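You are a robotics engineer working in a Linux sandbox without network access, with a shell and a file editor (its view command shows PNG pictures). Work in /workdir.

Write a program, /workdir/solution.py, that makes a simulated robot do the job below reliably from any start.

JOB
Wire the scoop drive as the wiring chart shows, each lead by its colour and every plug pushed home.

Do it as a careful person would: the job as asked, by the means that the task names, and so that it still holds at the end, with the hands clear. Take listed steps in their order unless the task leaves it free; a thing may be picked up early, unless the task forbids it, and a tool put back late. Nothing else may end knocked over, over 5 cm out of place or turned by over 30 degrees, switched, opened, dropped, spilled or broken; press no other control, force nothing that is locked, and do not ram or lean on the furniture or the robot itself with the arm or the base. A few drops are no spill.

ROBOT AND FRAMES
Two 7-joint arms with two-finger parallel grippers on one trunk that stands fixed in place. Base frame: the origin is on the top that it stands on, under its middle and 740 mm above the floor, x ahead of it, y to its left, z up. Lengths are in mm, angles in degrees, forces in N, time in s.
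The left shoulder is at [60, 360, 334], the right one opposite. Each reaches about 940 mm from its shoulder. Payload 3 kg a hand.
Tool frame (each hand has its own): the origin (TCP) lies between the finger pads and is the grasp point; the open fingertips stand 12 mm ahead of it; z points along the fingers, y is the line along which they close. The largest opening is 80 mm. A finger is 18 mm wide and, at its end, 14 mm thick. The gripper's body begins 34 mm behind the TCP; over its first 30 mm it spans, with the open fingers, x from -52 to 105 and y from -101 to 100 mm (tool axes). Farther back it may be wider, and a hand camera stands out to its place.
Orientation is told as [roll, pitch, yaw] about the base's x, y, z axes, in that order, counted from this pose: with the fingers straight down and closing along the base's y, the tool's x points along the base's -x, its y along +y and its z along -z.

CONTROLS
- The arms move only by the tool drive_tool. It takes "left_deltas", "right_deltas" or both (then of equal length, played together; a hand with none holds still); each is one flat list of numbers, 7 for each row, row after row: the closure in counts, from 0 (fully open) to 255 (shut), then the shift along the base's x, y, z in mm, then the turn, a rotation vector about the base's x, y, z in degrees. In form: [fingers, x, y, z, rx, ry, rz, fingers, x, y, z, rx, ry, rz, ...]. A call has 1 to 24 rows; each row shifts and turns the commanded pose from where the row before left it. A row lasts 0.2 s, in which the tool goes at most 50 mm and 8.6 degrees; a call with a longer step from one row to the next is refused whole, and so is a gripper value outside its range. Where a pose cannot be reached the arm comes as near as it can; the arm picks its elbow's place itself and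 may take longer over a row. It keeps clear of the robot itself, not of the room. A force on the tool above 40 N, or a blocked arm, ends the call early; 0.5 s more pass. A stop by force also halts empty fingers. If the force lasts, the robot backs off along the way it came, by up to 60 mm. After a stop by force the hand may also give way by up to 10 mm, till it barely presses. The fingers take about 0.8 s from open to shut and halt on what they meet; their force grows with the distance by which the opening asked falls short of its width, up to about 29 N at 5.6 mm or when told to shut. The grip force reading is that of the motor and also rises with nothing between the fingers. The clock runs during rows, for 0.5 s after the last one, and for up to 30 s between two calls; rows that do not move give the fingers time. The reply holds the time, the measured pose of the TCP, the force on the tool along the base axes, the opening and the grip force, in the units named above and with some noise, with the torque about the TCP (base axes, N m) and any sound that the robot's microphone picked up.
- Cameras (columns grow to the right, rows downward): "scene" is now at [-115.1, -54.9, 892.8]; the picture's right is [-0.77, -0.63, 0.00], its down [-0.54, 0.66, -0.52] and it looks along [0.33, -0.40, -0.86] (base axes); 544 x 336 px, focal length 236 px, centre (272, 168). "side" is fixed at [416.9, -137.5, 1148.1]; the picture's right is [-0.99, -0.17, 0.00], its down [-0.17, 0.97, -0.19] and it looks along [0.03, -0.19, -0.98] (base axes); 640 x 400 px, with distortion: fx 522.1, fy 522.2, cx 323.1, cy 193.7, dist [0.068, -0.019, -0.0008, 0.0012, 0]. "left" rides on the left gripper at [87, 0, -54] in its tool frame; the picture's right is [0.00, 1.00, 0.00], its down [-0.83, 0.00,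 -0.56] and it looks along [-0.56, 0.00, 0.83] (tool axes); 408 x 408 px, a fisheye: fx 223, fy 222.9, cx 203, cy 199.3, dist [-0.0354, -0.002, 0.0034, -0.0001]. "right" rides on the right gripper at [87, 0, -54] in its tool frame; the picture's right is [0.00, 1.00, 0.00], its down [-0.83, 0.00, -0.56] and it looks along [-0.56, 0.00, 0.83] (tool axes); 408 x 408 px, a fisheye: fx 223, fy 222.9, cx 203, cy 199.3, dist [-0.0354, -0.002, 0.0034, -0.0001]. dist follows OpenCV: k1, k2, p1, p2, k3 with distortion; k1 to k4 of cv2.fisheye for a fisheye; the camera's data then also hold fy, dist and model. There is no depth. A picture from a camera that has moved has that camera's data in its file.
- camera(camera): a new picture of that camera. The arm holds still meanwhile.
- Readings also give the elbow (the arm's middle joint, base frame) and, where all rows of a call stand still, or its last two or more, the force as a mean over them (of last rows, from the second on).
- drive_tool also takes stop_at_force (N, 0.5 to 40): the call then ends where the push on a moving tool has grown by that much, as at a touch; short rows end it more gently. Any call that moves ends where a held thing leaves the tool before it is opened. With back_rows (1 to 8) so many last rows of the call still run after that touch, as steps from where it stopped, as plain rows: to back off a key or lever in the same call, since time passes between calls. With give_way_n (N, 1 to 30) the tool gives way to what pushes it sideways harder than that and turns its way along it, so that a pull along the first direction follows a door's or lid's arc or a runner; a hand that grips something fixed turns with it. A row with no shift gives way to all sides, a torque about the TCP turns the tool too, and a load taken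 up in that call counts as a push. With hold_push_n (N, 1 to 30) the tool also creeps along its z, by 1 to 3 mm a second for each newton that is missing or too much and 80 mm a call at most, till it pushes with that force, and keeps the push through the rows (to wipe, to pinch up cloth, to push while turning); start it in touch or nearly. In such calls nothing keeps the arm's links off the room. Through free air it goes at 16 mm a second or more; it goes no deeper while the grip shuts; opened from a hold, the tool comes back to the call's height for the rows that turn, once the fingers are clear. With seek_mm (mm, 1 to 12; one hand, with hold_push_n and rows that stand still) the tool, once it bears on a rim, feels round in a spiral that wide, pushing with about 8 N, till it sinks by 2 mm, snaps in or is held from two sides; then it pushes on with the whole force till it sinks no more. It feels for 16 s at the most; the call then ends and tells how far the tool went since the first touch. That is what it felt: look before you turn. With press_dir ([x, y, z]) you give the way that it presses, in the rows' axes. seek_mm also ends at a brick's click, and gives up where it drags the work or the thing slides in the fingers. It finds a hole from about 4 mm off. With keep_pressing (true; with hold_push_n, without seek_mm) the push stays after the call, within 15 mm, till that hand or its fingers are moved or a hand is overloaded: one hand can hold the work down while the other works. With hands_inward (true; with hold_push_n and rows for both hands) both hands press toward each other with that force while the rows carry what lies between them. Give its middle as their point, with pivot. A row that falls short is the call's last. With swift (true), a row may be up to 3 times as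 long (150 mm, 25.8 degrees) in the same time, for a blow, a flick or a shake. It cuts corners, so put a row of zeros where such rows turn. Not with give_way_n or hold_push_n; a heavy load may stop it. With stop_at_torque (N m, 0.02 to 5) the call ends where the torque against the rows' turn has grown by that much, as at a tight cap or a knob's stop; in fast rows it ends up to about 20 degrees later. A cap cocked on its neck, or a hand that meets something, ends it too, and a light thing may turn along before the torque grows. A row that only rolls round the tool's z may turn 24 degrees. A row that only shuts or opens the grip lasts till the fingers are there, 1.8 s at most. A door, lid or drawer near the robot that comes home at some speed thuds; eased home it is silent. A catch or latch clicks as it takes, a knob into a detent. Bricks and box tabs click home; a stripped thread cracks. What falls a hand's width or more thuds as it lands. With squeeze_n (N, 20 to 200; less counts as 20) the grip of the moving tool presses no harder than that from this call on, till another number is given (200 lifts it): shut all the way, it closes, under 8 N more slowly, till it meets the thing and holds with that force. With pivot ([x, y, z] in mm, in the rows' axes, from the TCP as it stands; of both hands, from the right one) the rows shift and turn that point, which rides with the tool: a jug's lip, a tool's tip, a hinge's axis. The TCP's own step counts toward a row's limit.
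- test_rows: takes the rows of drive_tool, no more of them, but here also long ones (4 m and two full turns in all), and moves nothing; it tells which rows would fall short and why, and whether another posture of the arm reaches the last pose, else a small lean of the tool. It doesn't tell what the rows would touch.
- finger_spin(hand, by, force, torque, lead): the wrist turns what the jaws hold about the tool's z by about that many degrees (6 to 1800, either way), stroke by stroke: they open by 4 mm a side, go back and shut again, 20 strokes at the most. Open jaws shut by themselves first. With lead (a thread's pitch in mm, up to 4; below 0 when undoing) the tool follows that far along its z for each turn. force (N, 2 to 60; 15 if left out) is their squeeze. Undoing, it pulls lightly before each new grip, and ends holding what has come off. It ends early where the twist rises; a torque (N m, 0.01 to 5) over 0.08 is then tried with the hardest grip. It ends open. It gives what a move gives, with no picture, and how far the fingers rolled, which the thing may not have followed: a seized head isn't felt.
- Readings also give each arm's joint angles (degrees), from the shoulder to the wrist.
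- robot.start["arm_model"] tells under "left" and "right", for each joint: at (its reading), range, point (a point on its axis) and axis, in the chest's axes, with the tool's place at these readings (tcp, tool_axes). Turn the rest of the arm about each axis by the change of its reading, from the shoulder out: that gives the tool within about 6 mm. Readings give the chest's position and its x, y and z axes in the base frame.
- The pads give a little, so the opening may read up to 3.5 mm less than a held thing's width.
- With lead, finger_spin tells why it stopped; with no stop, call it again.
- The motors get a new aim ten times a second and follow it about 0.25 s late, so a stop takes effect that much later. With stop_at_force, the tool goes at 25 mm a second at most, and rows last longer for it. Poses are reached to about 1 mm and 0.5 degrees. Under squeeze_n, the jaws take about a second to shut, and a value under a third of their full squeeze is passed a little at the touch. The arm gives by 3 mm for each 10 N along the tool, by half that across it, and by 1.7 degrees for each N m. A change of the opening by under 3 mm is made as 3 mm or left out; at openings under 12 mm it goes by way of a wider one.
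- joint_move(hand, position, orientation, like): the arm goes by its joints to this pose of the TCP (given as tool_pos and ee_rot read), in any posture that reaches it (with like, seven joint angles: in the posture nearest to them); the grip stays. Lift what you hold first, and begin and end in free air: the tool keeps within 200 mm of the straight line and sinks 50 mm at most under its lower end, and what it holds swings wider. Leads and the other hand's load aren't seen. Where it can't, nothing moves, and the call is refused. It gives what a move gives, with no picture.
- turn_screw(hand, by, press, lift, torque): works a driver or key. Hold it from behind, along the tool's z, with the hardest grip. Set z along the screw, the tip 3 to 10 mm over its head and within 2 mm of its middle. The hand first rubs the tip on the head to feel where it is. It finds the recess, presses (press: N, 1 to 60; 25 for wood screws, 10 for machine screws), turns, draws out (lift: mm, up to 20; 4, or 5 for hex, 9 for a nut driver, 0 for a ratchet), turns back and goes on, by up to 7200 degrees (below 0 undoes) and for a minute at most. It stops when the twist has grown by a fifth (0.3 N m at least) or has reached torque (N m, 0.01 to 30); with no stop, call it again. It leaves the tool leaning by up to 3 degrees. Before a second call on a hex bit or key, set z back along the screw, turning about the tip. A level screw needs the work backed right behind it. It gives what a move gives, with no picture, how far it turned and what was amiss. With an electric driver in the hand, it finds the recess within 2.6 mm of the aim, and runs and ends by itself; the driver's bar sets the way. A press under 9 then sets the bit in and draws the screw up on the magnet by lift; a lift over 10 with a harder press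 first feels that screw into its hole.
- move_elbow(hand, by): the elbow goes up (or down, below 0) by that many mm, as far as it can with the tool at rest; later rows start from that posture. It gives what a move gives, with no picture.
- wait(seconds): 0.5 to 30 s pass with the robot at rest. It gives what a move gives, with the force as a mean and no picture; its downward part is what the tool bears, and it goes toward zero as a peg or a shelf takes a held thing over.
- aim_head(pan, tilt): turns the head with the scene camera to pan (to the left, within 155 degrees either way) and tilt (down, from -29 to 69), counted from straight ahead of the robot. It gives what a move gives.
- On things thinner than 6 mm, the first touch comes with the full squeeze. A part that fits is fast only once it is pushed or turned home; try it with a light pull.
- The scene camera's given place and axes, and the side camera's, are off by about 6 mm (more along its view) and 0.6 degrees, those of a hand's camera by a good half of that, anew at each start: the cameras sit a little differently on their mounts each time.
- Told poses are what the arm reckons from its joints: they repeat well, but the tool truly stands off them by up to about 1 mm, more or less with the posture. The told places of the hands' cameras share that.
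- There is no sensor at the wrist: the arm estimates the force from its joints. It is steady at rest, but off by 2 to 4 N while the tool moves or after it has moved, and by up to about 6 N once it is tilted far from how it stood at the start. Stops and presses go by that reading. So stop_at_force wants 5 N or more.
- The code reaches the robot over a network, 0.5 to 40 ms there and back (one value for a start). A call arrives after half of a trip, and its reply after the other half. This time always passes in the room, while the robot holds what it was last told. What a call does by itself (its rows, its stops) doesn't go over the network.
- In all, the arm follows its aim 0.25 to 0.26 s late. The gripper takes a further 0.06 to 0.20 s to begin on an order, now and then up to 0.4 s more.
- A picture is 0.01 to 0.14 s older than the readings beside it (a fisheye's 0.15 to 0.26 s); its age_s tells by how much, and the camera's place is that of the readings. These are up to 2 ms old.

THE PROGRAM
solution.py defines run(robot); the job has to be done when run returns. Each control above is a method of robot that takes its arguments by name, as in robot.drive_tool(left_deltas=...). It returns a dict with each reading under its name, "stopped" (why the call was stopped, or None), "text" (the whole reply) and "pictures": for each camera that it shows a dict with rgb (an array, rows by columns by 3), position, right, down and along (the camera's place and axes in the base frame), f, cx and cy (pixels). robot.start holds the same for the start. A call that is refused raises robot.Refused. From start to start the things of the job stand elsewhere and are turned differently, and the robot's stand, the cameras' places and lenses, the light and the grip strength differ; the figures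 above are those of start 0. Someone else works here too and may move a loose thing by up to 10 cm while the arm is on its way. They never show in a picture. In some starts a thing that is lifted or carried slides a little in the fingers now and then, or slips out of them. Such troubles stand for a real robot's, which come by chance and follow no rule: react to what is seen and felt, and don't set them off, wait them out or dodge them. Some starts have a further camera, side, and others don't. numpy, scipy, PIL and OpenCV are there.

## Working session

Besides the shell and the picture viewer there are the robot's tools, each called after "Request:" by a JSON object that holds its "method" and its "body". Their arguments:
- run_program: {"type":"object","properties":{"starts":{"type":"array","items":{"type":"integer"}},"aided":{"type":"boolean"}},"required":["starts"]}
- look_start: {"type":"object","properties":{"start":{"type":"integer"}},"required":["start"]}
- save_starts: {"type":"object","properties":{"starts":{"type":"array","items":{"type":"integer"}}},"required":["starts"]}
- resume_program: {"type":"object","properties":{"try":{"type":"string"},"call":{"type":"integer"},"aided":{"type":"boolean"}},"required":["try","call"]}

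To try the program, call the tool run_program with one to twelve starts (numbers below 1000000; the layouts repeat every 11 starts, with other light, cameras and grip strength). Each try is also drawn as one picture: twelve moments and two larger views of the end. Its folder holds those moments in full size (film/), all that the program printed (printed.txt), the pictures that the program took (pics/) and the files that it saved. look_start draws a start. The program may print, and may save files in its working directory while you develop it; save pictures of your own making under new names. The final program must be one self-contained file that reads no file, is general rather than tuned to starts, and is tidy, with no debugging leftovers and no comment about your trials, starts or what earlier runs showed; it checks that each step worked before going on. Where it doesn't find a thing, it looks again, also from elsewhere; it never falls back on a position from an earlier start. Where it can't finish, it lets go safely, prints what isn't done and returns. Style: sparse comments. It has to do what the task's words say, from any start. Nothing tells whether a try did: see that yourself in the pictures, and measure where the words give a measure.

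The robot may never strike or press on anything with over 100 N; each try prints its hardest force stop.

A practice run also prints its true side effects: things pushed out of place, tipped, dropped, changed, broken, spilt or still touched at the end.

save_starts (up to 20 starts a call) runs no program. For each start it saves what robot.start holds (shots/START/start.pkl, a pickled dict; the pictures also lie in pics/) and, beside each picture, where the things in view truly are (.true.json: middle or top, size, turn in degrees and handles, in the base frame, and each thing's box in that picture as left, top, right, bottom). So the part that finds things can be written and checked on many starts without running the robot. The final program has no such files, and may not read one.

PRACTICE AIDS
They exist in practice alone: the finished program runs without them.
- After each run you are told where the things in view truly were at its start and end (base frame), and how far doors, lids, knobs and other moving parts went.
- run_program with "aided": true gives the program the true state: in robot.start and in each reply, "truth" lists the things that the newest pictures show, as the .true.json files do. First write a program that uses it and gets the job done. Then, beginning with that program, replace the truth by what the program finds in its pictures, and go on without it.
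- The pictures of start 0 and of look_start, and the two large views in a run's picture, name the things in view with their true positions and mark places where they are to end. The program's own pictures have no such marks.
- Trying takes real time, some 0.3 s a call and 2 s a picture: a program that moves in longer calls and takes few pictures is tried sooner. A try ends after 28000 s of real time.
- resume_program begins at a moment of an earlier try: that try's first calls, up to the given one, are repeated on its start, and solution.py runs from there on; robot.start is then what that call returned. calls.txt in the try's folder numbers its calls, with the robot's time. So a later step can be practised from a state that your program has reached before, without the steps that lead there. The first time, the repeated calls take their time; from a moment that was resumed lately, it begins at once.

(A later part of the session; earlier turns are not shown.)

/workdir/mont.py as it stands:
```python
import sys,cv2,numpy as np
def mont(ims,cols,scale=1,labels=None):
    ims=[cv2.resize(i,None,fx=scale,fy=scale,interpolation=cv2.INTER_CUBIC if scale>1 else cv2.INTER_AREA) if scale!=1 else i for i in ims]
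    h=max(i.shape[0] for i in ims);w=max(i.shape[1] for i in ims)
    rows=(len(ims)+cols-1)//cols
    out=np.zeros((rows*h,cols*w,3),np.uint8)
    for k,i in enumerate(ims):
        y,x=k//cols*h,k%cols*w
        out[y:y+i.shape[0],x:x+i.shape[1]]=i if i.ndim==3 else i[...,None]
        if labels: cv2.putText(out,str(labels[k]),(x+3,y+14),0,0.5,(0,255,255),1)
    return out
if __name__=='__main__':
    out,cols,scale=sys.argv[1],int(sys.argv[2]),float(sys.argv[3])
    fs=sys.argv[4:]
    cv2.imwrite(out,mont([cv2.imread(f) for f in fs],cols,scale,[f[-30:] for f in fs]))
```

```bash
cd /workdir; cat > lib0.py <<'E'
import numpy as np, cv2, pickle
from scipy.spatial.transform import Rotation as Rot
R0=np.diag([-1.,1,-1])
def rpy(r,p,y): return Rot.from_euler('xyz',[r,p,y],degrees=True).as_matrix()@R0
def tool(yaw,lean=0):
    return Rot.from_euler('z',yaw,degrees=True).as_matrix()@Rot.from_euler('y',-lean,degrees=True).as_matrix()@R0
class Arm:
    def __init__(s,robot,hand):
        s.r=robot;s.h=hand;s.g=0;s.upd(robot.start)
    def upd(s,o):
        s.o=o;s.p=np.array(o[s.h+'_tool_pos'],float);s.R=rpy(*o[s.h+'_ee_rot'])
    def go(s,p,R=None,g=None,step=45,still=0,**kw):
        R=s.R if R is None else R
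        if g is not None: s.g=g
        d=np.array(p,float)-s.p; w=Rot.from_matrix(R@s.R.T).as_rotvec(degrees=True)
        n=int(max(1,np.ceil(np.linalg.norm(d)/step),np.ceil(np.linalg.norm(w)/8)))
        rows=[[s.g,*(d/n),*(w/n)]]*n+[[s.g,0,0,0,0,0,0]]*still
        while rows:
            o=s.r.drive_tool(**{s.h+'_deltas':[float(v) for r in rows[:24] for v in r]},**kw); rows=rows[24:]
            if o['stopped']: break
        s.upd(o)
        print(s.h,'go',np.round(p,1),'->',s.p,o[s.h+'_ee_rot'],o['stopped'],o[s.h+'_force'],o[s.h+'_opening'],o[s.h+'_joint angles'],list(o.get('pictures',{})))
        return o
E
cat > solution.py <<'E'
exec(open('/workdir/lib0.py').read())
def run(robot):
    a=Arm(robot,'right')
    print(robot.start.keys())
    o=a.go([450,-330,300],tool(90,35))
    print(o['text'],o.keys())
    o=robot.camera(camera='right'); print(o['text'],o.keys())
    o=a.go([500,-200,220],tool(90,40))
    o=robot.camera(camera='right')
    for x in [500,680,820,500,320,200]:
        a.go([x,-200,70],tool(90,30))
        robot.camera(camera='right')
    a.go([450,-330,300],tool(90,0))
    robot.camera(camera='right')
E
```

```text
(no output)
```

Request:
{"method": "run_program", "body": {"starts": [0], "aided": true}}

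```text
start 0: the program ran to its end; ended at 17 s after 18 calls; force stops 0; side effects: none; picture: runs/003_start0/film.png
truly, at the start (base frame, mm): red lead middle [143.0, -237.0, 4.0]; red plug middle [-13.0, -255.0, 7.0], turned 99.0 degrees; red plug middle [297.0, -208.0, 7.0], turned -81.0 degrees; orange lead middle [240.0, -240.0, 3.0]; orange plug middle [85.0, -225.0, 7.0], turned 84.0 degrees; orange plug middle [397.0, -256.0, 7.0], turned -96.0 degrees; black lead middle [650.0, -241.0, 3.0]; black plug middle [472.0, -196.0, 6.0], turned 76.0 degrees; black plug middle [827.0, -286.0, 6.0], turned -104.0 degrees; green lead middle [729.0, -311.0, 3.0]; green plug middle [543.0, -320.0, 6.0], turned 93.0 degrees; green plug middle [916.0, -301.0, 6.0], turned -87.0 degrees; blue lead middle [459.0, -407.0, 3.0]; blue plug middle [231.0, -396.0, 7.0], turned 87.0 degrees; blue plug middle [687.0, -418.0, 7.0], turned -93.0 degrees; wiring chart middle [496.0, 33.0, 140.0], turned 0.0 degrees
truly, at the end (base frame, mm): red lead middle [143.0, -237.0, 4.0]; red plug middle [-13.0, -255.0, 7.0], turned 99.0 degrees; red plug middle [297.0, -208.0, 7.0], turned -81.0 degrees; orange lead middle [240.0, -240.0, 3.0]; orange plug middle [85.0, -225.0, 7.0], turned 84.0 degrees; orange plug middle [397.0, -256.0, 7.0], turned -96.0 degrees; black lead middle [650.0, -241.0, 3.0]; black plug middle [472.0, -196.0, 6.0], turned 76.0 degrees; black plug middle [827.0, -286.0, 6.0], turned -104.0 degrees; green lead middle [729.0, -311.0, 3.0]; green plug middle [543.0, -320.0, 6.0], turned 93.0 degrees; green plug middle [916.0, -301.0, 6.0], turned -87.0 degrees; blue lead middle [459.0, -407.0, 3.0]; blue plug middle [231.0,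 -396.0, 7.0], turned 87.0 degrees; blue plug middle [687.0, -418.0, 7.0], turned -93.0 degrees; wiring chart middle [496.0, 33.0, 140.0], turned 0.0 degrees
-21.2, 149.1, 30.7, 61.1, -113.8] []
clock: 3.1
left_tool_pos: [484.4, -13.8, 362.6]
left_ee_rot: [0.1, 0.2, 0.1]
left_force: [0.1, 0.1, 0.0]
left_wrist_torque: [0.0, -0.02, 0.0]
left_opening: 80.0
left_grasp_force: 0.1
left_joint angles: [36.8, 1.9, 4.6, 111.6, -0.1, 66.7, 41.5]
left_elbow: [129.9, 299.2, 646.9]
right_tool_pos: [450.1, -330.2, 300.3]
right_ee_rot: [0.0, -35.1, 90.1]
right_force: [1.4, -1.1, 0.0]
right_wrist_torque: [0.25, -0.09, -0.07]
right_opening: 80.0
right_grasp_force: 0.0
right_joint angles: [12.7, -23.3, -21.2, 149.1, 30.7, 61.1, -113.8]
right_elbow: [13.8, -401.1, 655.0]
right joints allow a turn about the tool's z of: [240.0, -160.0]
chest position: [0.3, 0.1, 334.1]
chest axes: [[1.0, 0.0, 0.0], [0.0, 1.0, 0.0], [0.0, 0.0, 1.0]]
head pan, tilt: [-50.7, 58.9] dict_keys(['stopped', 'text', 'clock', 'left_tool_pos', 'left_ee_rot', 'left_force', 'left_wrist_torque', 'left_opening', 'left_grasp_force', 'left_joint angles', 'left_elbow', 'right_tool_pos', 'right_ee_rot', 'right_force', 'right_wrist_torque', 'right_opening', 'right_grasp_force', 'right_joint angles', 'right_elbow', "right joints allow a turn about the tool's z of", 'chest position', 'chest axes', 'head pan, tilt', 'truth', 'pictures'])
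taken dict_keys(['stopped', 'text', 'taken', 'truth', 'pictures'])
right go [ 500 -200  220] -> [ 499.6 -200.1  219.4] [-0.2, -40.0, 90.0] None [-0.5, -0.6, 0.0] 80.0 [25.7, -3.4, -15.7, 144.1, 57.0, 47.6, -123.1] []
right go [ 500 -200   70] -> [ 500.8 -200.9   69.7] [0.3, -30.2, 89.9] None [0.5, 0.4, -1.1] 80.0 [26.7, 18.9, -10.6, 139.5, 71.2, 34.3, -137.9] []
right go [ 680 -200   70] -> [ 678.8 -199.7   70.6] [0.2, -29.6, 90.1] None [0.6, -0.8, 0.5] 80.0 [22.7, 38.8, -14.5, 105.4, 57.5, 46.9, -123.0] []
right go [ 820 -200   70] -> [ 820.2 -200.1   70. ] [-0.3, -29.9, 90.0] None [1.0, -0.9, -0.8] 80.0 [14.6, 62.4, -13.8, 62.8, 49.5, 61.1, -108.5] []
right go [ 500 -200   70] -> [ 500.2 -200.3   69.6] [-0.3, -30.3, 89.9] None [0.9, 0.5, -0.6] 80.0 [25.2, 18.7, -8.9, 139.8, 72.0, 33.4, -138.6] []
right go [ 320 -200   70] -> [ 320.4 -200.1   70.5] [0.1, -29.8, 89.9] None [0.1, 0.6, -1.2] 80.0 [30.0, 1.9, -0.4, 165.7, 96.8, 25.9, -154.4] []
right go [ 200 -200   70] -> [ 232.9 -199.5   70.3] [0.3, -29.7, 90.0] None [1.5, 0.0, -0.7] 80.0 [-65.8, 16.5, 100.1, 172.2, 122.7, 10.3, -179.5] []
right go [ 450 -330  300] -> [ 314.6 -248.6  156.5] [-0.1, -18.8, 90.2] None [1.1, 1.4, 0.3] 80.0 [-76.4, 39.6, 101.2, 154.6, 136.7, -32.8, -208.6] []
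```

```bash
cd /workdir; ls runs/003_start0 runs/003_start0/pics; cat runs/003_start0/calls.txt | cut -c1-200; python3 mont.py v/a.png 2 2 runs/003_start0/pics/00[1-4]_right.png;  python3 mont.py v/b.png 2 2 runs/003_start0/pics/00[5-8]_right.png
```

```text
runs/003_start0:
calls.txt
film
film.png
pics
printed.txt
solution.py

runs/003_start0/pics:
000_left.json
000_left.png
000_right.json
000_right.png
000_scene.json
000_scene.png
000_side.json
000_side.png
002_right.json
002_right.png
004_right.json
004_right.png
007_right.json
007_right.png
009_right.json
009_right.png
011_right.json
011_right.png
014_right.json
014_right.png
016_right.json
016_right.png
018_right.json
018_right.png
021_right.json
021_right.png
1 3.1 s drive_tool
2 3.1 s camera
3 4.6 s drive_tool
4 4.6 s camera
5 6.0 s drive_tool
6 6.0 s camera
7 7.4 s drive_tool
8 7.4 s camera
9 8.8 s drive_tool
10 8.8 s camera
11 11.1 s drive_tool
12 11.1 s camera
13 12.7 s drive_tool
14 12.8 s camera
15 16.0 s drive_tool
16 16.1 s camera
17 17.4 s drive_tool
18 17.5 s camera
```

View /workdir/v/a.png

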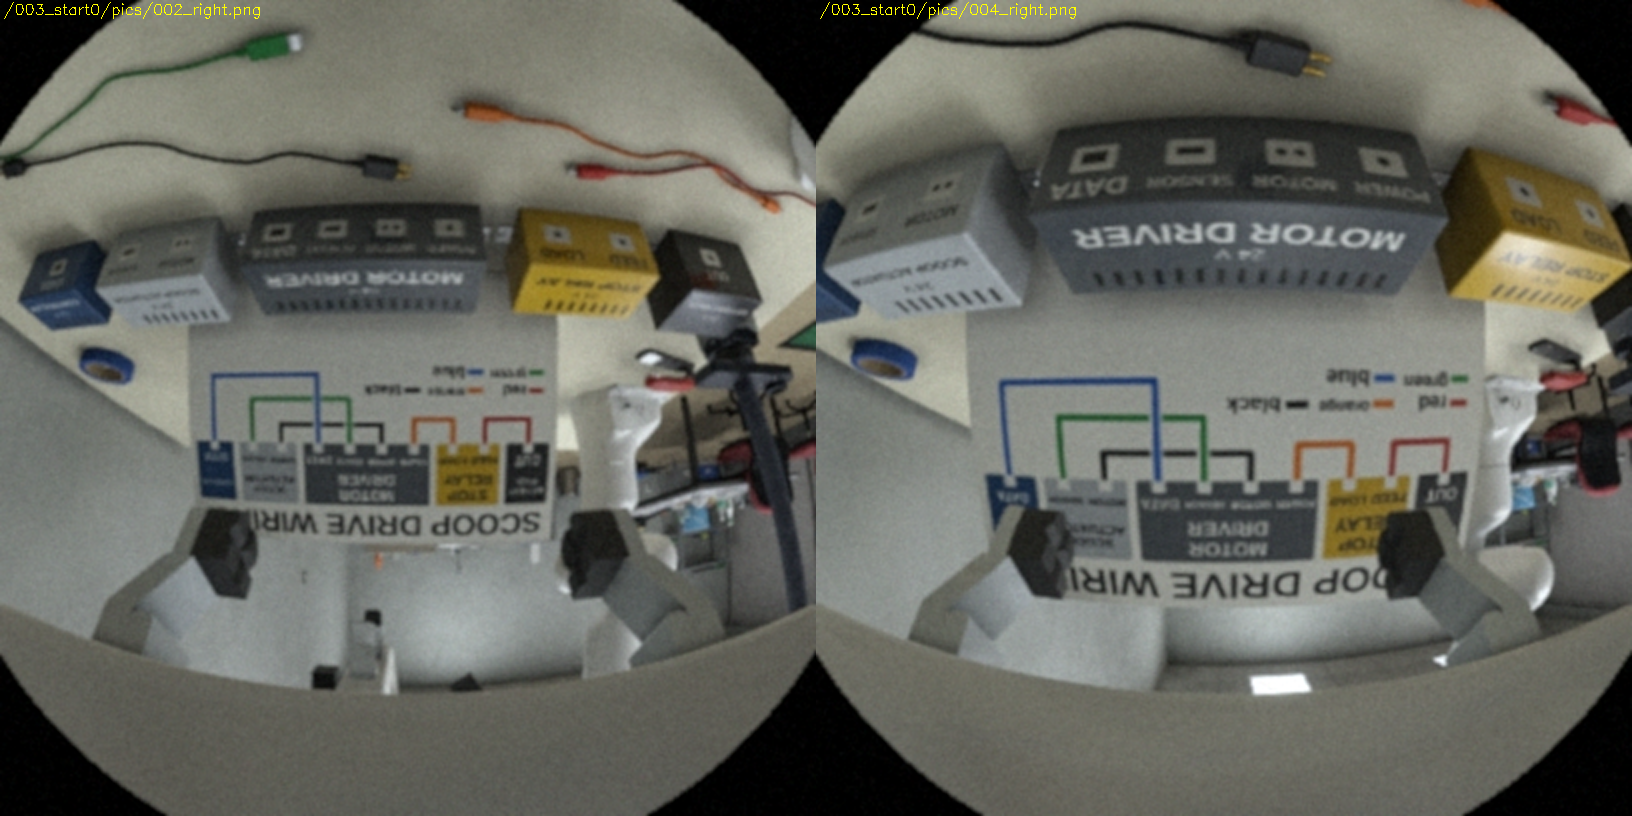

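View /workdir/v/b.png

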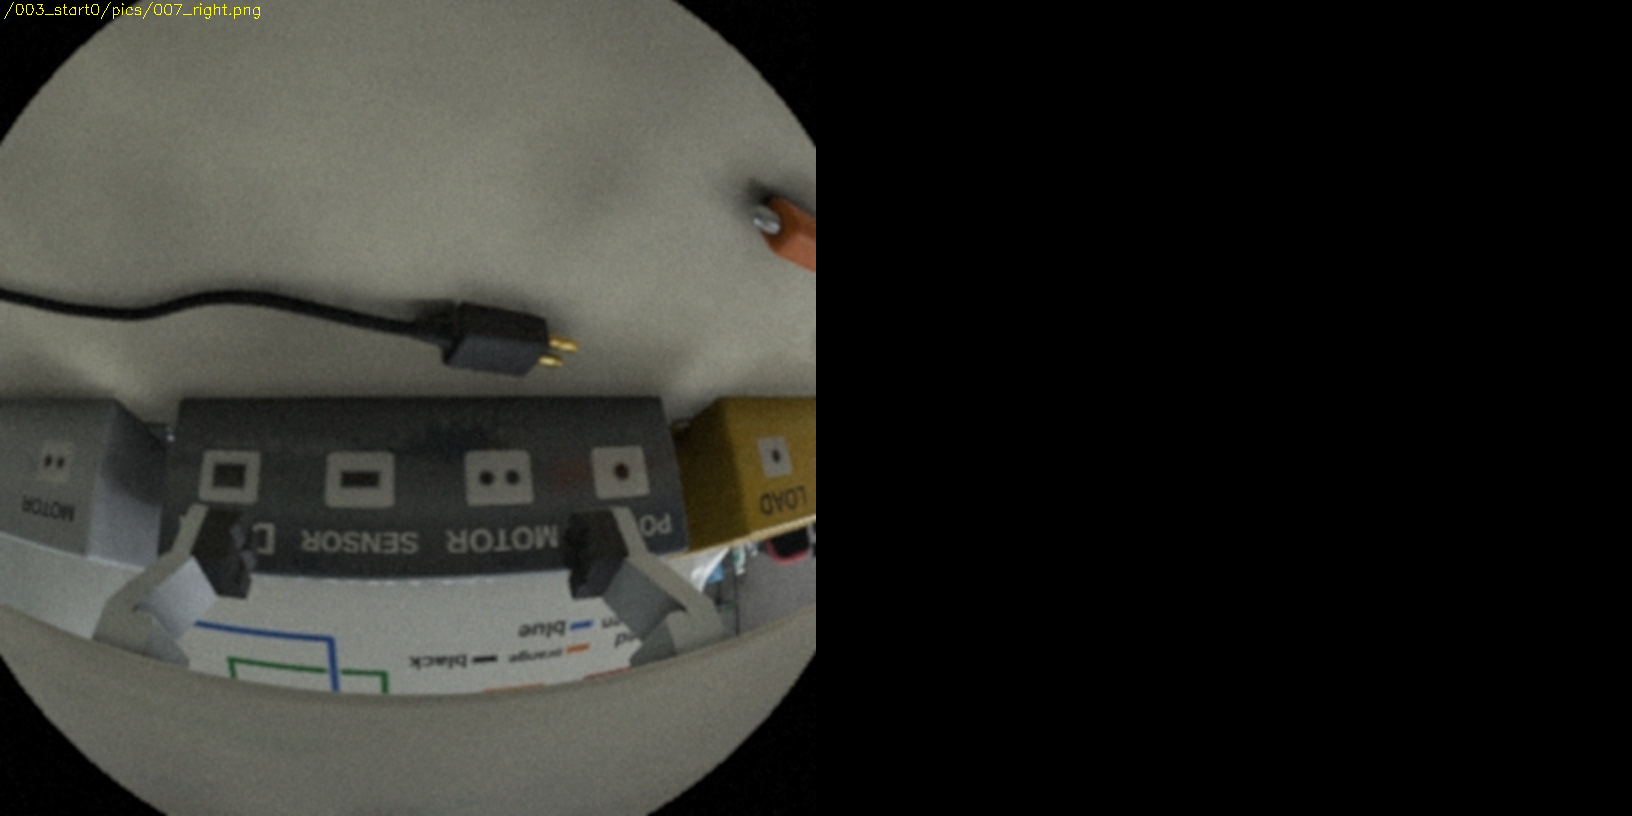

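```bash
cd /workdir; cat > m180.py <<'E'
import sys,cv2
from mont import mont
out,cols,scale=sys.argv[1],int(sys.argv[2]),float(sys.argv[3])
fs=sys.argv[4:]
cv2.imwrite(out,mont([cv2.imread(f)[::-1,::-1] for f in fs],cols,scale,[f[-30:] for f in fs]))
E
python3 m180.py v/a.png 2 2 runs/003_start0/pics/{009,011,016,018}_right.png; cat runs/003_start0/printed.txt | head -3
```

```text
dict_keys(['stopped', 'text', 'clock', 'left_tool_pos', 'left_ee_rot', 'left_force', 'left_wrist_torque', 'left_opening', 'left_grasp_force', 'left_joint angles', 'left_elbow', 'right_tool_pos', 'right_ee_rot', 'right_force', 'right_wrist_torque', 'right_opening', 'right_grasp_force', 'right_joint angles', 'right_elbow', 'chest position', 'chest axes', 'head pan, tilt', 'truth', 'pictures', 'arm_model'])
right go [ 450 -330  300] -> [ 450.1 -330.2  300.3] [0.0, -35.1, 90.1] None [1.4, -1.1, 0.0] 80.0 [12.7, -23.3, -21.2, 149.1, 30.7, 61.1, -113.8] []
clock: 3.1
```

View /workdir/v/a.png

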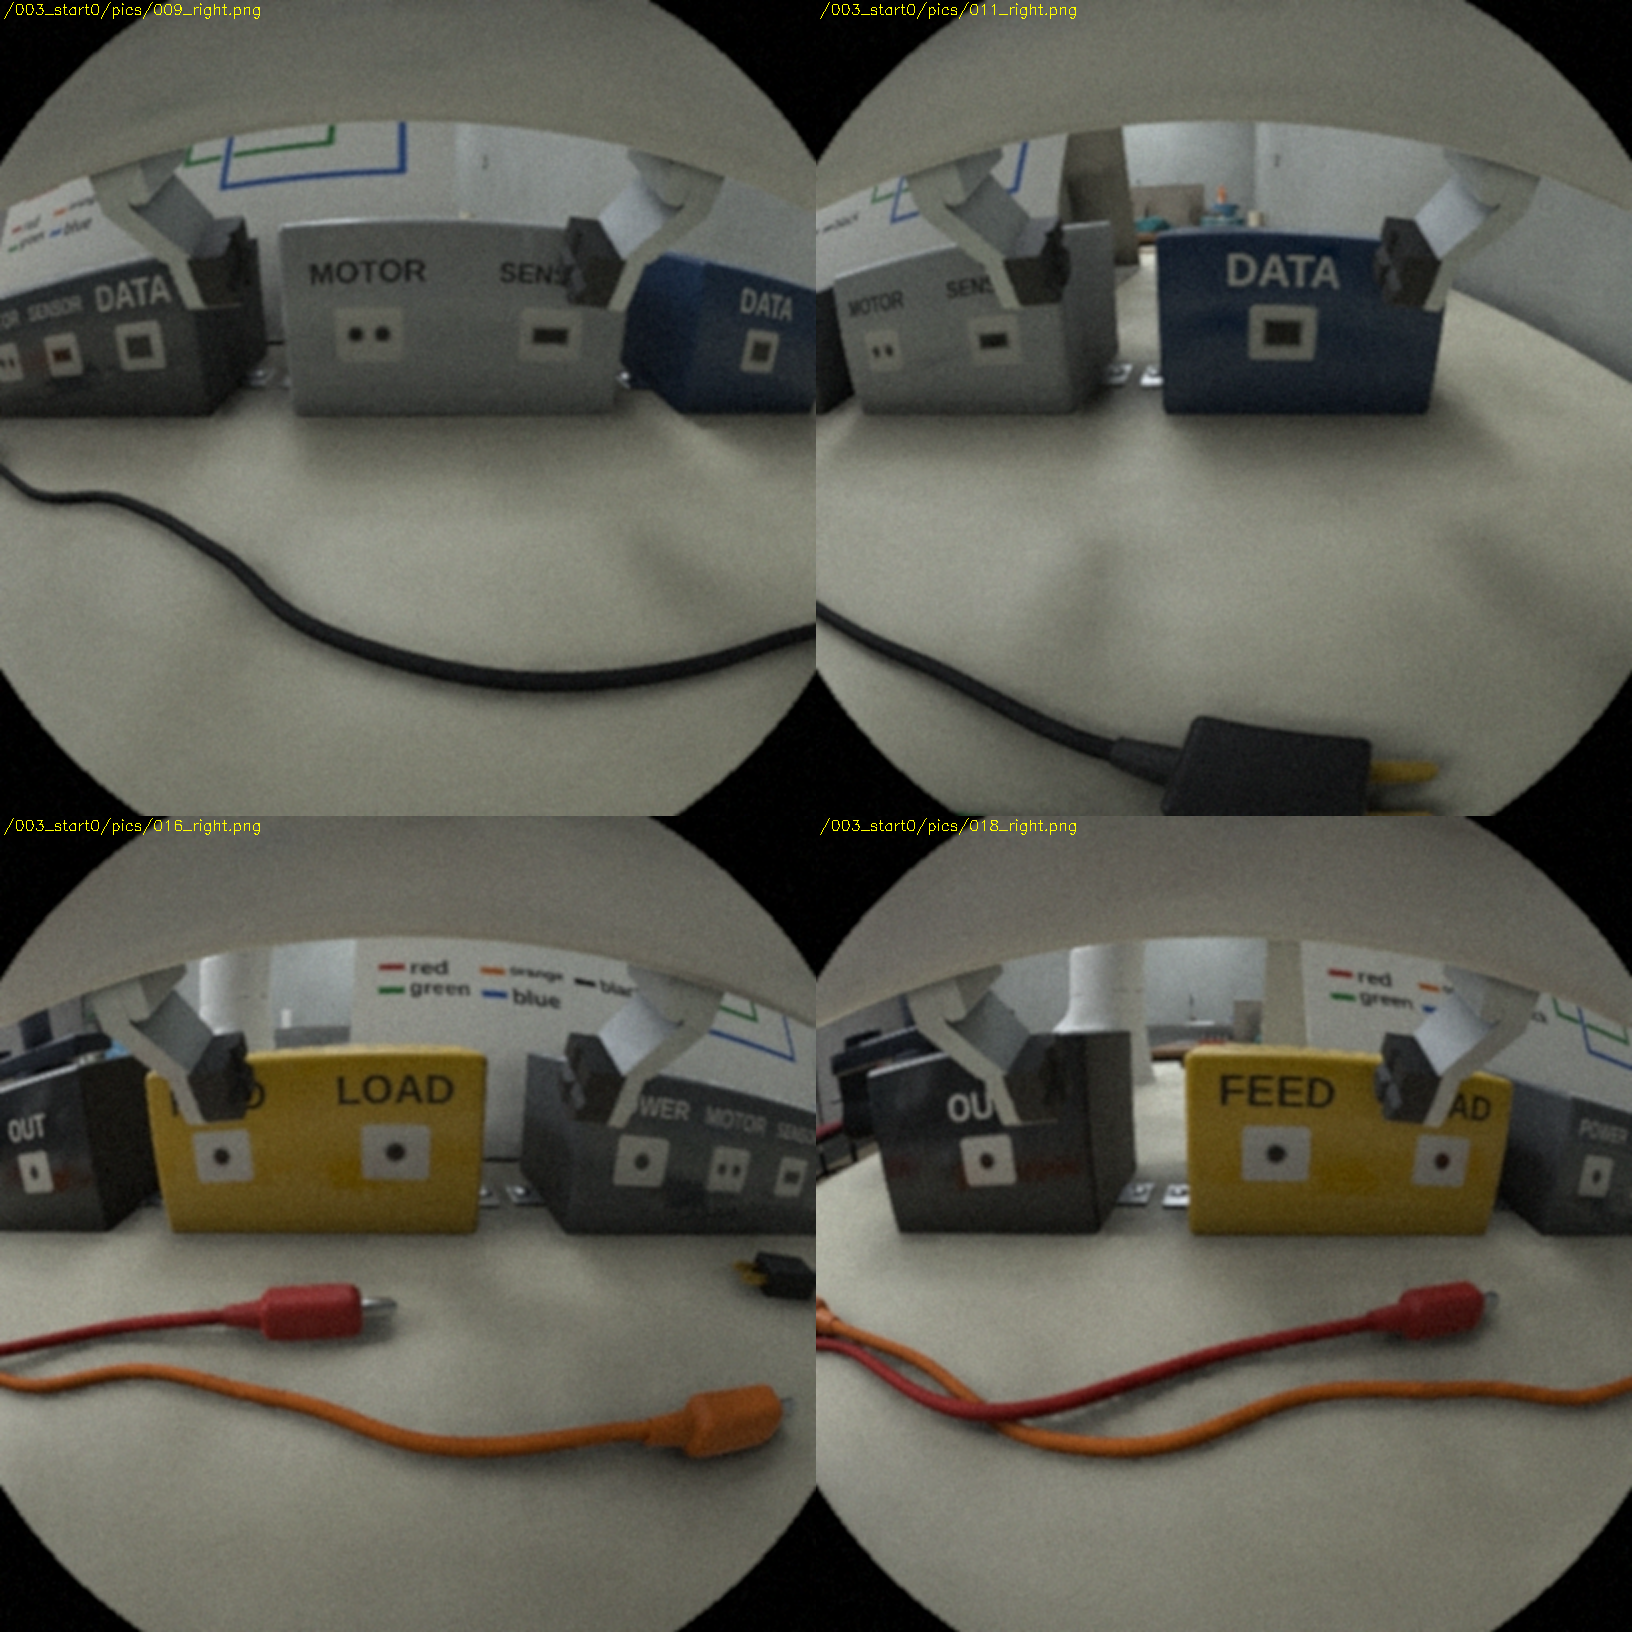

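View /workdir/runs/003_start0/film.png

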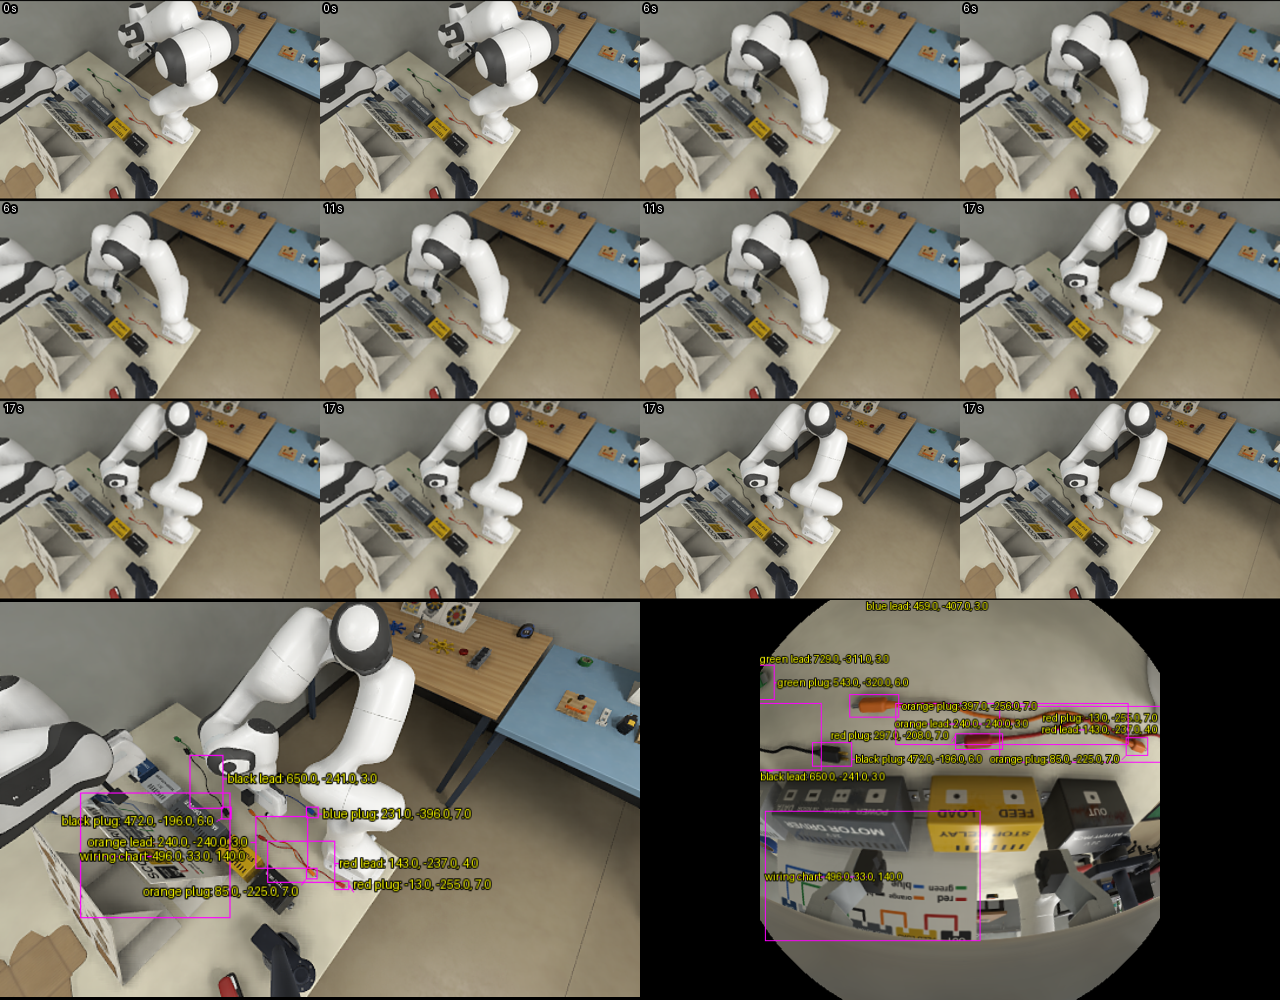

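```bash
cd /workdir; cat > cam0.py <<'E'
import numpy as np, cv2, json
class Cam:
    def __init__(s,d):
        s.p=np.array(d['position'],float); s.R=np.array([d['right'],d['down'],d['along']],float).T
        s.fx=d['f'];s.fy=d.get('fy',d['f']);s.cx=d['cx'];s.cy=d['cy'];s.k=d.get('dist');s.m=d.get('model');s.rgb=d.get('rgb')
    def proj(s,P):
        q=(np.asarray(P,float)-s.p)@s.R
        if s.m=='fisheye':
            r=np.hypot(q[...,0],q[...,1])+1e-9;t=np.arctan2(r,q[...,2]);k=s.k;t2=t*t
            d=t*(1+t2*(k[0]+t2*(k[1]+t2*(k[2]+t2*k[3]))))/r
            x,y=q[...,0]*d,q[...,1]*d
        else:
            x,y=q[...,0]/q[...,2],q[...,1]/q[...,2]
            if s.m=='radial':
                k=s.k;r2=x*x+y*y;g=1+r2*(k[0]+r2*(k[1]+r2*k[4]))
                x,y=x*g+2*k[2]*x*y+k[3]*(r2+2*x*x),y*g+k[2]*(r2+2*y*y)+2*k[3]*x*y
        return np.stack([s.fx*x+s.cx,s.fy*y+s.cy],-1)
    def ray(s,uv):
        uv=np.asarray(uv,float);x=(uv[...,0]-s.cx)/s.fx;y=(uv[...,1]-s.cy)/s.fy
        d=np.hypot(x,y)+1e-9;t=d.copy();k=s.k
        for _ in range(8):
            t2=t*t;t=d/(1+t2*(k[0]+t2*(k[1]+t2*(k[2]+t2*k[3]))))
        return np.stack([np.sin(t)*x/d,np.sin(t)*y/d,np.cos(t)],-1)@s.R.T
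    def ortho(s,o,u,v,w,h,res):
        a,b=np.meshgrid(np.arange(int(w/res))*res,np.arange(int(h/res))*res)
        P=np.asarray(o,float)+a[...,None]*np.asarray(u,float)+b[...,None]*np.asarray(v,float)
        uv=s.proj(P).astype(np.float32)
        return cv2.remap(s.rgb,uv[...,0],uv[...,1],cv2.INTER_CUBIC)
def load(f):
    d=json.load(open(f.replace('.png','.json')));d['rgb']=cv2.imread(f)[...,::-1].copy();return Cam(d)
def tri(cs,uvs):
    A=np.zeros((3,3));b=np.zeros(3)
    for c,uv in zip(cs,uvs):
        r=c.ray(uv);M=np.eye(3)-np.outer(r,r);A+=M;b+=M@c.p
    return np.linalg.solve(A,b)
E
cat > t.py <<'E'
from cam0 import *
from mont import mont
cs=[load(f'runs/003_start0/pics/{n:03d}_right.png') for n in (4,7,9,11,16,18)]
print(tri(cs[:2],[(np.array([1095-816,157])+.5)/2-.5,(np.array([229,476]))/2]))
P=tri(cs[:2],[(np.array([1382-816,161]))/2,(np.array([621,470]))/2]);print(P)
ims=[c.ortho([60,P[1],100],[1,0,0],[0,0,-1],860,110,.5)[...,::-1] for c in cs]
cv2.imwrite('v/a.png',mont(ims,1))
E
python3 t.py
```

```text
[ 567.41783373 -146.35224742   30.26706811]
[ 414.59193016 -144.78093567   29.00712441]
```

View /workdir/v/a.png

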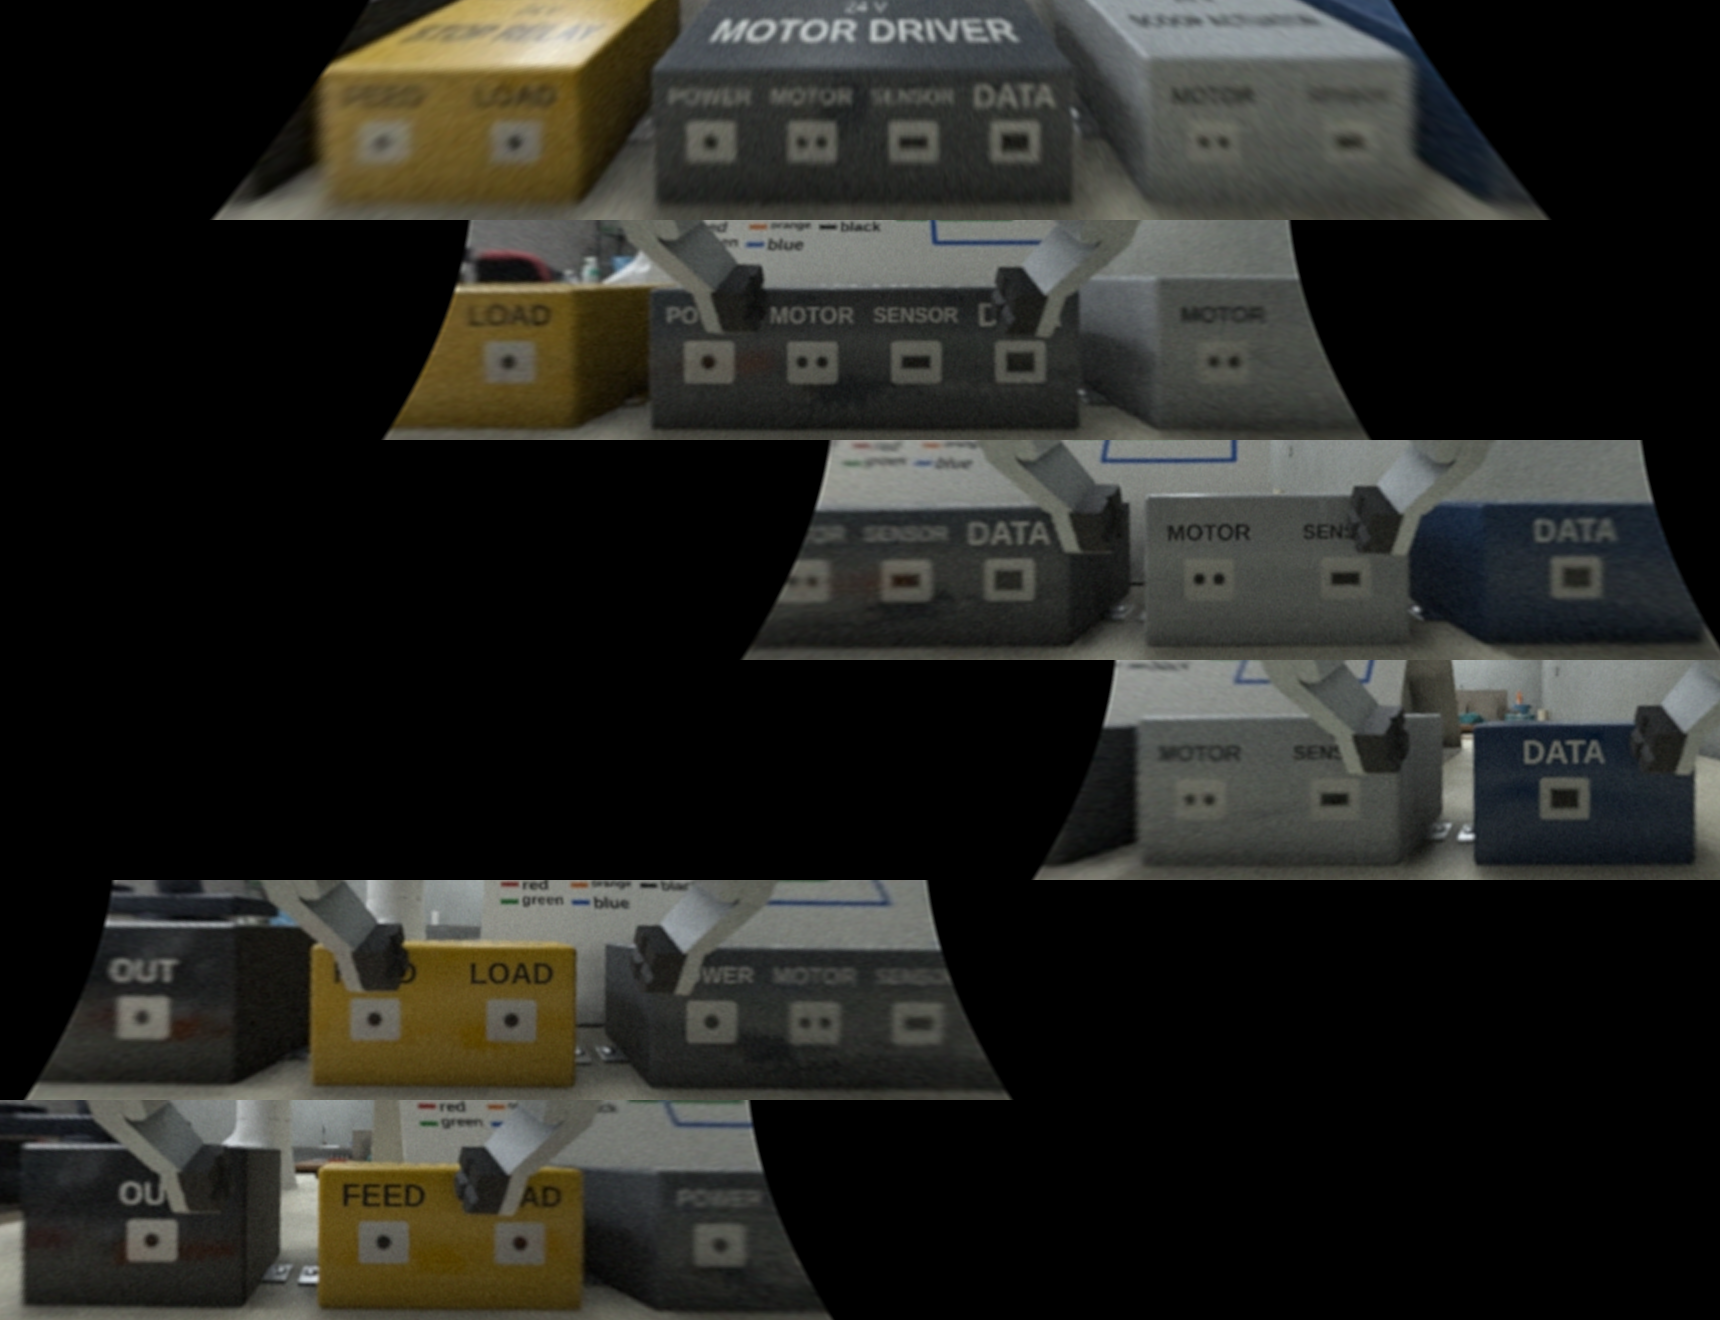

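```bash
cd /workdir; cat > kin0.py <<'E'
import numpy as np,pickle
from scipy.spatial.transform import Rotation as Rot
from scipy.optimize import least_squares
def rotm(a,t):
    K=np.array([[0,-a[2],a[1]],[a[2],0,-a[0]],[-a[1],a[0],0]]);return np.eye(3)+np.sin(t)*K+(1-np.cos(t))*K@K
class Kin:
    def __init__(s,st,h):
        m=st['arm_model'][h];c=np.array(st['chest position'])
        s.at=np.array(m['at']);s.rng=np.array(m['range']);s.pt=np.array(m['point'])+c;s.ax=np.array(m['axis']);s.ax/=np.linalg.norm(s.ax,axis=1)[:,None]
        s.tcp=np.array(m['tcp'])+c;s.R=Rot.from_matrix(np.array(m['tool_axes']).T).as_matrix()
    def fk(s,q):
        R=np.eye(3);t=np.zeros(3);P=[];A=[]
        for i in range(7):
            P.append(R@s.pt[i]+t);A.append(R@s.ax[i])
            Ri=rotm(s.ax[i],np.radians(q[i]-s.at[i]));t=t+R@(s.pt[i]-Ri@s.pt[i]);R=R@Ri
        return R@s.tcp+t,R@s.R,np.array(P),np.array(A)
    def ik(s,p,R,q0,margin=3):
        lo,hi=s.rng[:,0]+margin,s.rng[:,1]-margin
        def f(q):
            a,B,_,_=s.fk(q);return np.r_[a-p,200*Rot.from_matrix(B@R.T).as_rotvec()]
        def J(q):
            a,B,P,A=s.fk(q);return np.r_[np.cross(A,a-P).T,200*A.T]*np.pi/180
        r=least_squares(f,np.clip(q0,lo+.01,hi-.01),J,bounds=(lo,hi),max_nfev=60)
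        return r.x,np.linalg.norm(r.fun)
E
cat > t.py <<'E'
from kin0 import *
from lib0 import *
st=pickle.load(open('shots/0/start.pkl','rb'))
np.set_printoptions(precision=0,suppress=True,linewidth=150)
k=Kin(st,'right')
rng=np.random.default_rng(0)
for x in (138,250):
 for yaw,lean in ((90,0),(90,15),(90,25),(-90,-15),(-90,-30)):
  for roll in (-30,0,30):
    R=Rot.from_euler('y',roll,degrees=True).as_matrix()@tool(yaw,lean)
    p=np.array([x,-190,38.])
    sols=[]
    q,e=k.ik(p,R,[45,0,0,160,30,30,-45 if yaw>0 else 100])
    for i in range(12):
        q1,e1=k.ik(p,R,rng.uniform(k.rng[:,0],k.rng[:,1]))
        if e1<.5: sols.append(q1)
    print(x,yaw,lean,roll,q,round(e,1),len(sols),sols[0] if sols else '')
E
python3 t.py; python3 - <<'E'
import pickle,numpy as np
for s in range(20):
    d=pickle.load(open(f'/workdir/shots/{s}/start.pkl','rb'))
    print(s,d['left_tool_pos'],d['right_tool_pos'],d['right_joint angles'],d['pictures']['scene']['position'],d['head pan, tilt'],list(d['pictures']),d['pictures']['right']['f'],d['pictures']['right']['rgb'].shape)
E
```

```text
138 90 0 -30 [ 159.   30.  -72.  171. -116.    2.  116.] 2.1 1 [ -21.  -38.  124.  162. -160.   -5. -182.]
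138 90 0 0 [ 102.   10.  -11.  171.  119.    2. -119.] 0.0 2 [  29.   10.   12.  171. -119.    2.   69.]
138 90 0 30 [ 151.   49.  -76.  171.   88.   77. -103.] 0.0 3 [ 151.   49.  -76.  171.   88.   77. -103.]
138 90 15 -30 [136.  37.   1. 171.  89. -30. -34.] 54.8 2 [ 10. -49. 140. 171. 160.  11. -99.]
138 90 15 0 [  67.    6.    4.  171.  150.   11. -169.] 7.4 4 [  49.    6.   18.  171.  160.   11. -183.]
138 90 15 30 [ 129.   31.  -69.  171.   90.   64. -116.] 18.8 1 [  20.   32.   -5.  162. -114.  -27.   40.]
138 90 25 -30 [161.  51.  -2. 171.  87. -30.  -8.] 72.1 0 
138 90 25 0 [ -10.   15.   58.  171.  161.   15. -206.] 15.5 0 
138 90 25 30 [  73.   14.  -26.  171.   90.   47. -129.] 26.1 2 [ 133.  -64. -109.  168.  102.  -26. -163.]
138 -90 -15 -30 [161.  33. -23. 170. 114. -12. 116.] 53.6 2 [ 10. -49. 140. 171. 160.  11.  81.]
138 -90 -15 0 [ 51.   6.  17. 171. 160.  11.  -2.] 0.4 5 [ -22.   20.   55.  171. -161.   11.  -78.]
138 -90 -15 30 [129.  31. -69. 171.  90.  64.  64.] 18.8 3 [  -5.   35.   21.  156. -146.  -19. -105.]
138 -90 -30 -30 [ 35. -64. 156. 171. 161.  14. 116.] 19.3 0 
138 -90 -30 0 [-33.  29.  59. 171. 161.  15. -51.] 17.4 0 
138 -90 -30 30 [-53.  66.  70. 170.  99. -24.  16.] 0.0 4 [ 137.  -54. -119.  161.  137.  -13.  -25.]
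250 90 0 -30 [  44.    7.    0.  169. -130.   27.   84.] 0.0 4 [ -14.   11.   55.  171. -128.   35.   75.]
250 90 0 0 [  69.   11.   -6.  169.   81.    1. -109.] 0.0 4 [ -98.  -12.  161.  168.   84.    4. -110.]
250 90 0 30 [ 33.  10.   2. 162.  29.  36. -82.] 1.3 4 [-60.  54.  67. 159. -58.  53. -21.]
250 90 15 -30 [ 87.  28.  -9. 171.  49. -30. -55.] 76.2 0 
250 90 15 0 [  34.    5.   19.  170.   91.    9. -127.] 25.0 4 [ 137.   35.  -72.  171.  115.   42. -133.]
250 90 15 30 [  15.   10.   16.  164.   49.   34. -103.] 0.0 5 [-39.  21.  60. 167.  17.  25. -80.]
250 90 25 -30 [  1.  24.  54. 171.  52. -30. -97.] 101.8 0 
250 90 25 0 [ -66.  -16.  115.  171.  121.   35. -157.] 0.0 4 [  93.  -68. -127.  171. -120.   38.   -8.]
250 90 25 30 [  25.   11.    3.  164.   64.   40. -118.] 1.1 8 [ 118.   68.  -74.  162.   98.  103. -126.]
250 -90 -15 -30 [ 59.  20.  15. 171.  63. -30. 102.] 76.0 0 
250 -90 -15 0 [ 39.   6.  12. 168.  94.  10.  47.] 21.8 6 [-50. -27. 111. 170. 114.  34.  42.]
250 -90 -15 30 [ 33.  10.  -1. 163.  52.  37.  75.] 2.3 5 [-49.  28.  62. 168.  -7.  24. 116.]
250 -90 -30 -30 [-51.  31.  57. 171. 161.  34. -85.] 20.8 0 
250 -90 -30 0 [ 35.   7.   4. 169. 123.  27.   6.] 0.0 4 [  87.  -72. -132.  171. -121.   37. -196.]
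250 -90 -30 30 [ 26.  12.  -1. 164.  69.  44.  56.] 3.4 7 [-56.  34.  63. 170.  15.  18.  92.]
0 [484.3, -13.9, 362.6] [416.2, -515.1, 298.7] [-25.2, -25.8, 1.6, 150.1, 0.8, 55.6, -24.3] [-115.1  -54.9  892.8] [-50.7, 58.9] ['scene', 'right', 'left', 'side'] 223.0 (408, 408, 3)
1 [621.6, -33.2, 337.2] [446.1, -441.1, 342.4] [-11.7, -27.5, -0.2, 144.9, -0.1, 62.5, -11.8] [-93.5 -37.6 898.9] [-29.5, 54.2] ['scene', 'right', 'left', 'side'] 223.0 (408, 408, 3)
2 [632.3, -41.2, 301.6] [355.9, -522.6, 327.5] [-29.1, -38.3, 0.3, 155.0, 0.1, 63.3, -28.9] [-108.2  -49.8  893.7] [-43.9, 58.2] ['scene', 'right', 'left', 'side'] 223.0 (408, 408, 3)
3 [484.8, -30.6, 334.2] [438.7, -508.7, 332.2] [-21.4, -24.6, -0.1, 144.0, 0.0, 60.5, -21.5] [-98.8 -20.8 886.9] [-18.8, 63.9] ['scene', 'right', 'left', 'side'] 223.0 (408, 408, 3)
4 [516.4, -18.8, 333.4] [292.7, -427.6, 356.1] [4.3, -64.0, -16.3, 162.2, -14.6, 81.1, -0.7] [-104.   -39.4  890.3] [-35.2, 60.9] ['scene', 'right', 'left', 'side'] 223.0 (408, 408, 3)
5 [535.4, -43.6, 370.4] [343.1, -439.6, 374.3] [-12.8, -49.5, -2.4, 154.6, -1.9, 74.8, -13.8] [-100.7  -36.5  891.5] [-31.6, 60.0] ['scene', 'right', 'left', 'side'] 223.0 (408, 408, 3)
6 [553.1, -87.9, 345.8] [332.3, -501.7, 339.3] [-27.2, -45.6, -0.3, 157.6, -0.2, 68.0, -27.3] [-97.8 -35.  893.3] [-29.3, 58.5] ['scene', 'right', 'left', 'side'] 223.0 (408, 408, 3)
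7 [663.0, -13.6, 266.3] [405.3, -449.5, 351.9] [-14.3, -35.4, -0.3, 149.3, -0.2, 66.1, -14.5] [-99.3 -36.9 892.9] [-31.3, 58.8] ['scene', 'right', 'left', 'side'] 223.0 (408, 408, 3)
8 [550.1, -102.5, 310.5] [331.8, -430.2, 365.7] [-11.3, -52.4, -2.6, 157.3, -2.2, 75.0, -12.4] [-101.5  -33.3  889.4] [-29.6, 61.8] ['scene', 'right', 'left', 'side'] 223.0 (408, 408, 3)
9 [560.3, -48.5, 270.5] [404.3, -456.9, 288.5] [-17.1, -31.1, 1.3, 156.0, 0.8, 55.2, -16.4] [-98.9 -27.8 889.1] [-24.4, 61.9] ['scene', 'right', 'left', 'side'] 223.0 (408, 408, 3)
10 [642.0, -25.4, 274.4] [353.3, -397.7, 291.2] [2.9, -46.1, -10.5, 164.6, -8.6, 61.3, -0.4] [-98.3 -17.3 886.5] [-15.6, 64.3] ['scene', 'right', 'left', 'side'] 223.0 (408, 408, 3)
11 [484.4, -25.1, 333.8] [409.3, -472.3, 375.4] [-15.7, -34.3, -1.8, 145.1, -1.1, 69.1, -16.9] [-98.2 -20.8 887.3] [-18.6, 63.5] ['scene', 'right', 'left', 'side'] 223.0 (408, 408, 3)
12 [553.1, -85.1, 298.7] [423.9, -520.8, 351.9] [-24.6, -27.3, 0.7, 143.2, 0.3, 64.2, -24.1] [-93.5 -36.4 898.2] [-28.7, 54.8] ['scene', 'right', 'left', 'side'] 223.0 (408, 408, 3)
13 [556.9, -54.7, 300.7] [400.9, -499.5, 374.6] [-20.6, -34.0, -1.5, 145.0, -0.8, 69.0, -21.6] [-95.5 -29.9 893. ] [-24.9, 58.8] ['scene', 'right', 'left', 'side'] 223.0 (408, 408, 3)
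14 [557.1, -57.1, 319.7] [373.1, -414.6, 292.4] [-11.0, -40.3, 1.1, 161.6, 0.8, 58.7, -10.6] [-105.4  -36.2  887.7] [-33.5, 63.2] ['scene', 'right', 'left', 'side'] 223.0 (408, 408, 3)
15 [553.3, -84.4, 269.6] [382.4, -514.5, 337.6] [-25.9, -34.5, 0.3, 150.8, 0.2, 63.7, -25.8] [-101.1  -30.6  888.4] [-27.4, 62.6] ['scene', 'right', 'left', 'side'] 223.0 (408, 408, 3)
16 [599.2, -29.0, 286.2] [473.3, -494.1, 360.4] [-16.6, -20.9, -1.2, 136.5, -0.5, 64.4, -17.6] [-100.3  -35.2  891.1] [-30.5, 60.3] ['scene', 'right', 'left', 'side'] 223.0 (408, 408, 3)
17 [598.4, -6.7, 271.8] [400.9, -568.3, 363.0] [-31.8, -27.5, 0.3, 141.7, 0.2, 65.8, -31.6] [-119.1  -50.8  887.4] [-51.2, 63.5] ['scene', 'right', 'left', 'side'] 223.0 (408, 408, 3)
18 [542.0, -49.8, 345.8] [383.0, -551.1, 284.4] [-32.0, -27.1, 1.4, 153.5, 0.8, 53.7, -31.3] [-93.7 -26.9 893.5] [-22.1, 58.4] ['scene', 'right', 'left', 'side'] 223.0 (408, 408, 3)
19 [527.5, -99.6, 317.3] [454.7, -494.3, 321.9] [-19.4, -22.0, 0.5, 143.3, 0.2, 58.7, -19.0] [-97.9 -20.9 887.7] [-18.6, 63.2] ['scene', 'right', 'left', 'side'] 223.0 (408, 408, 3)
```

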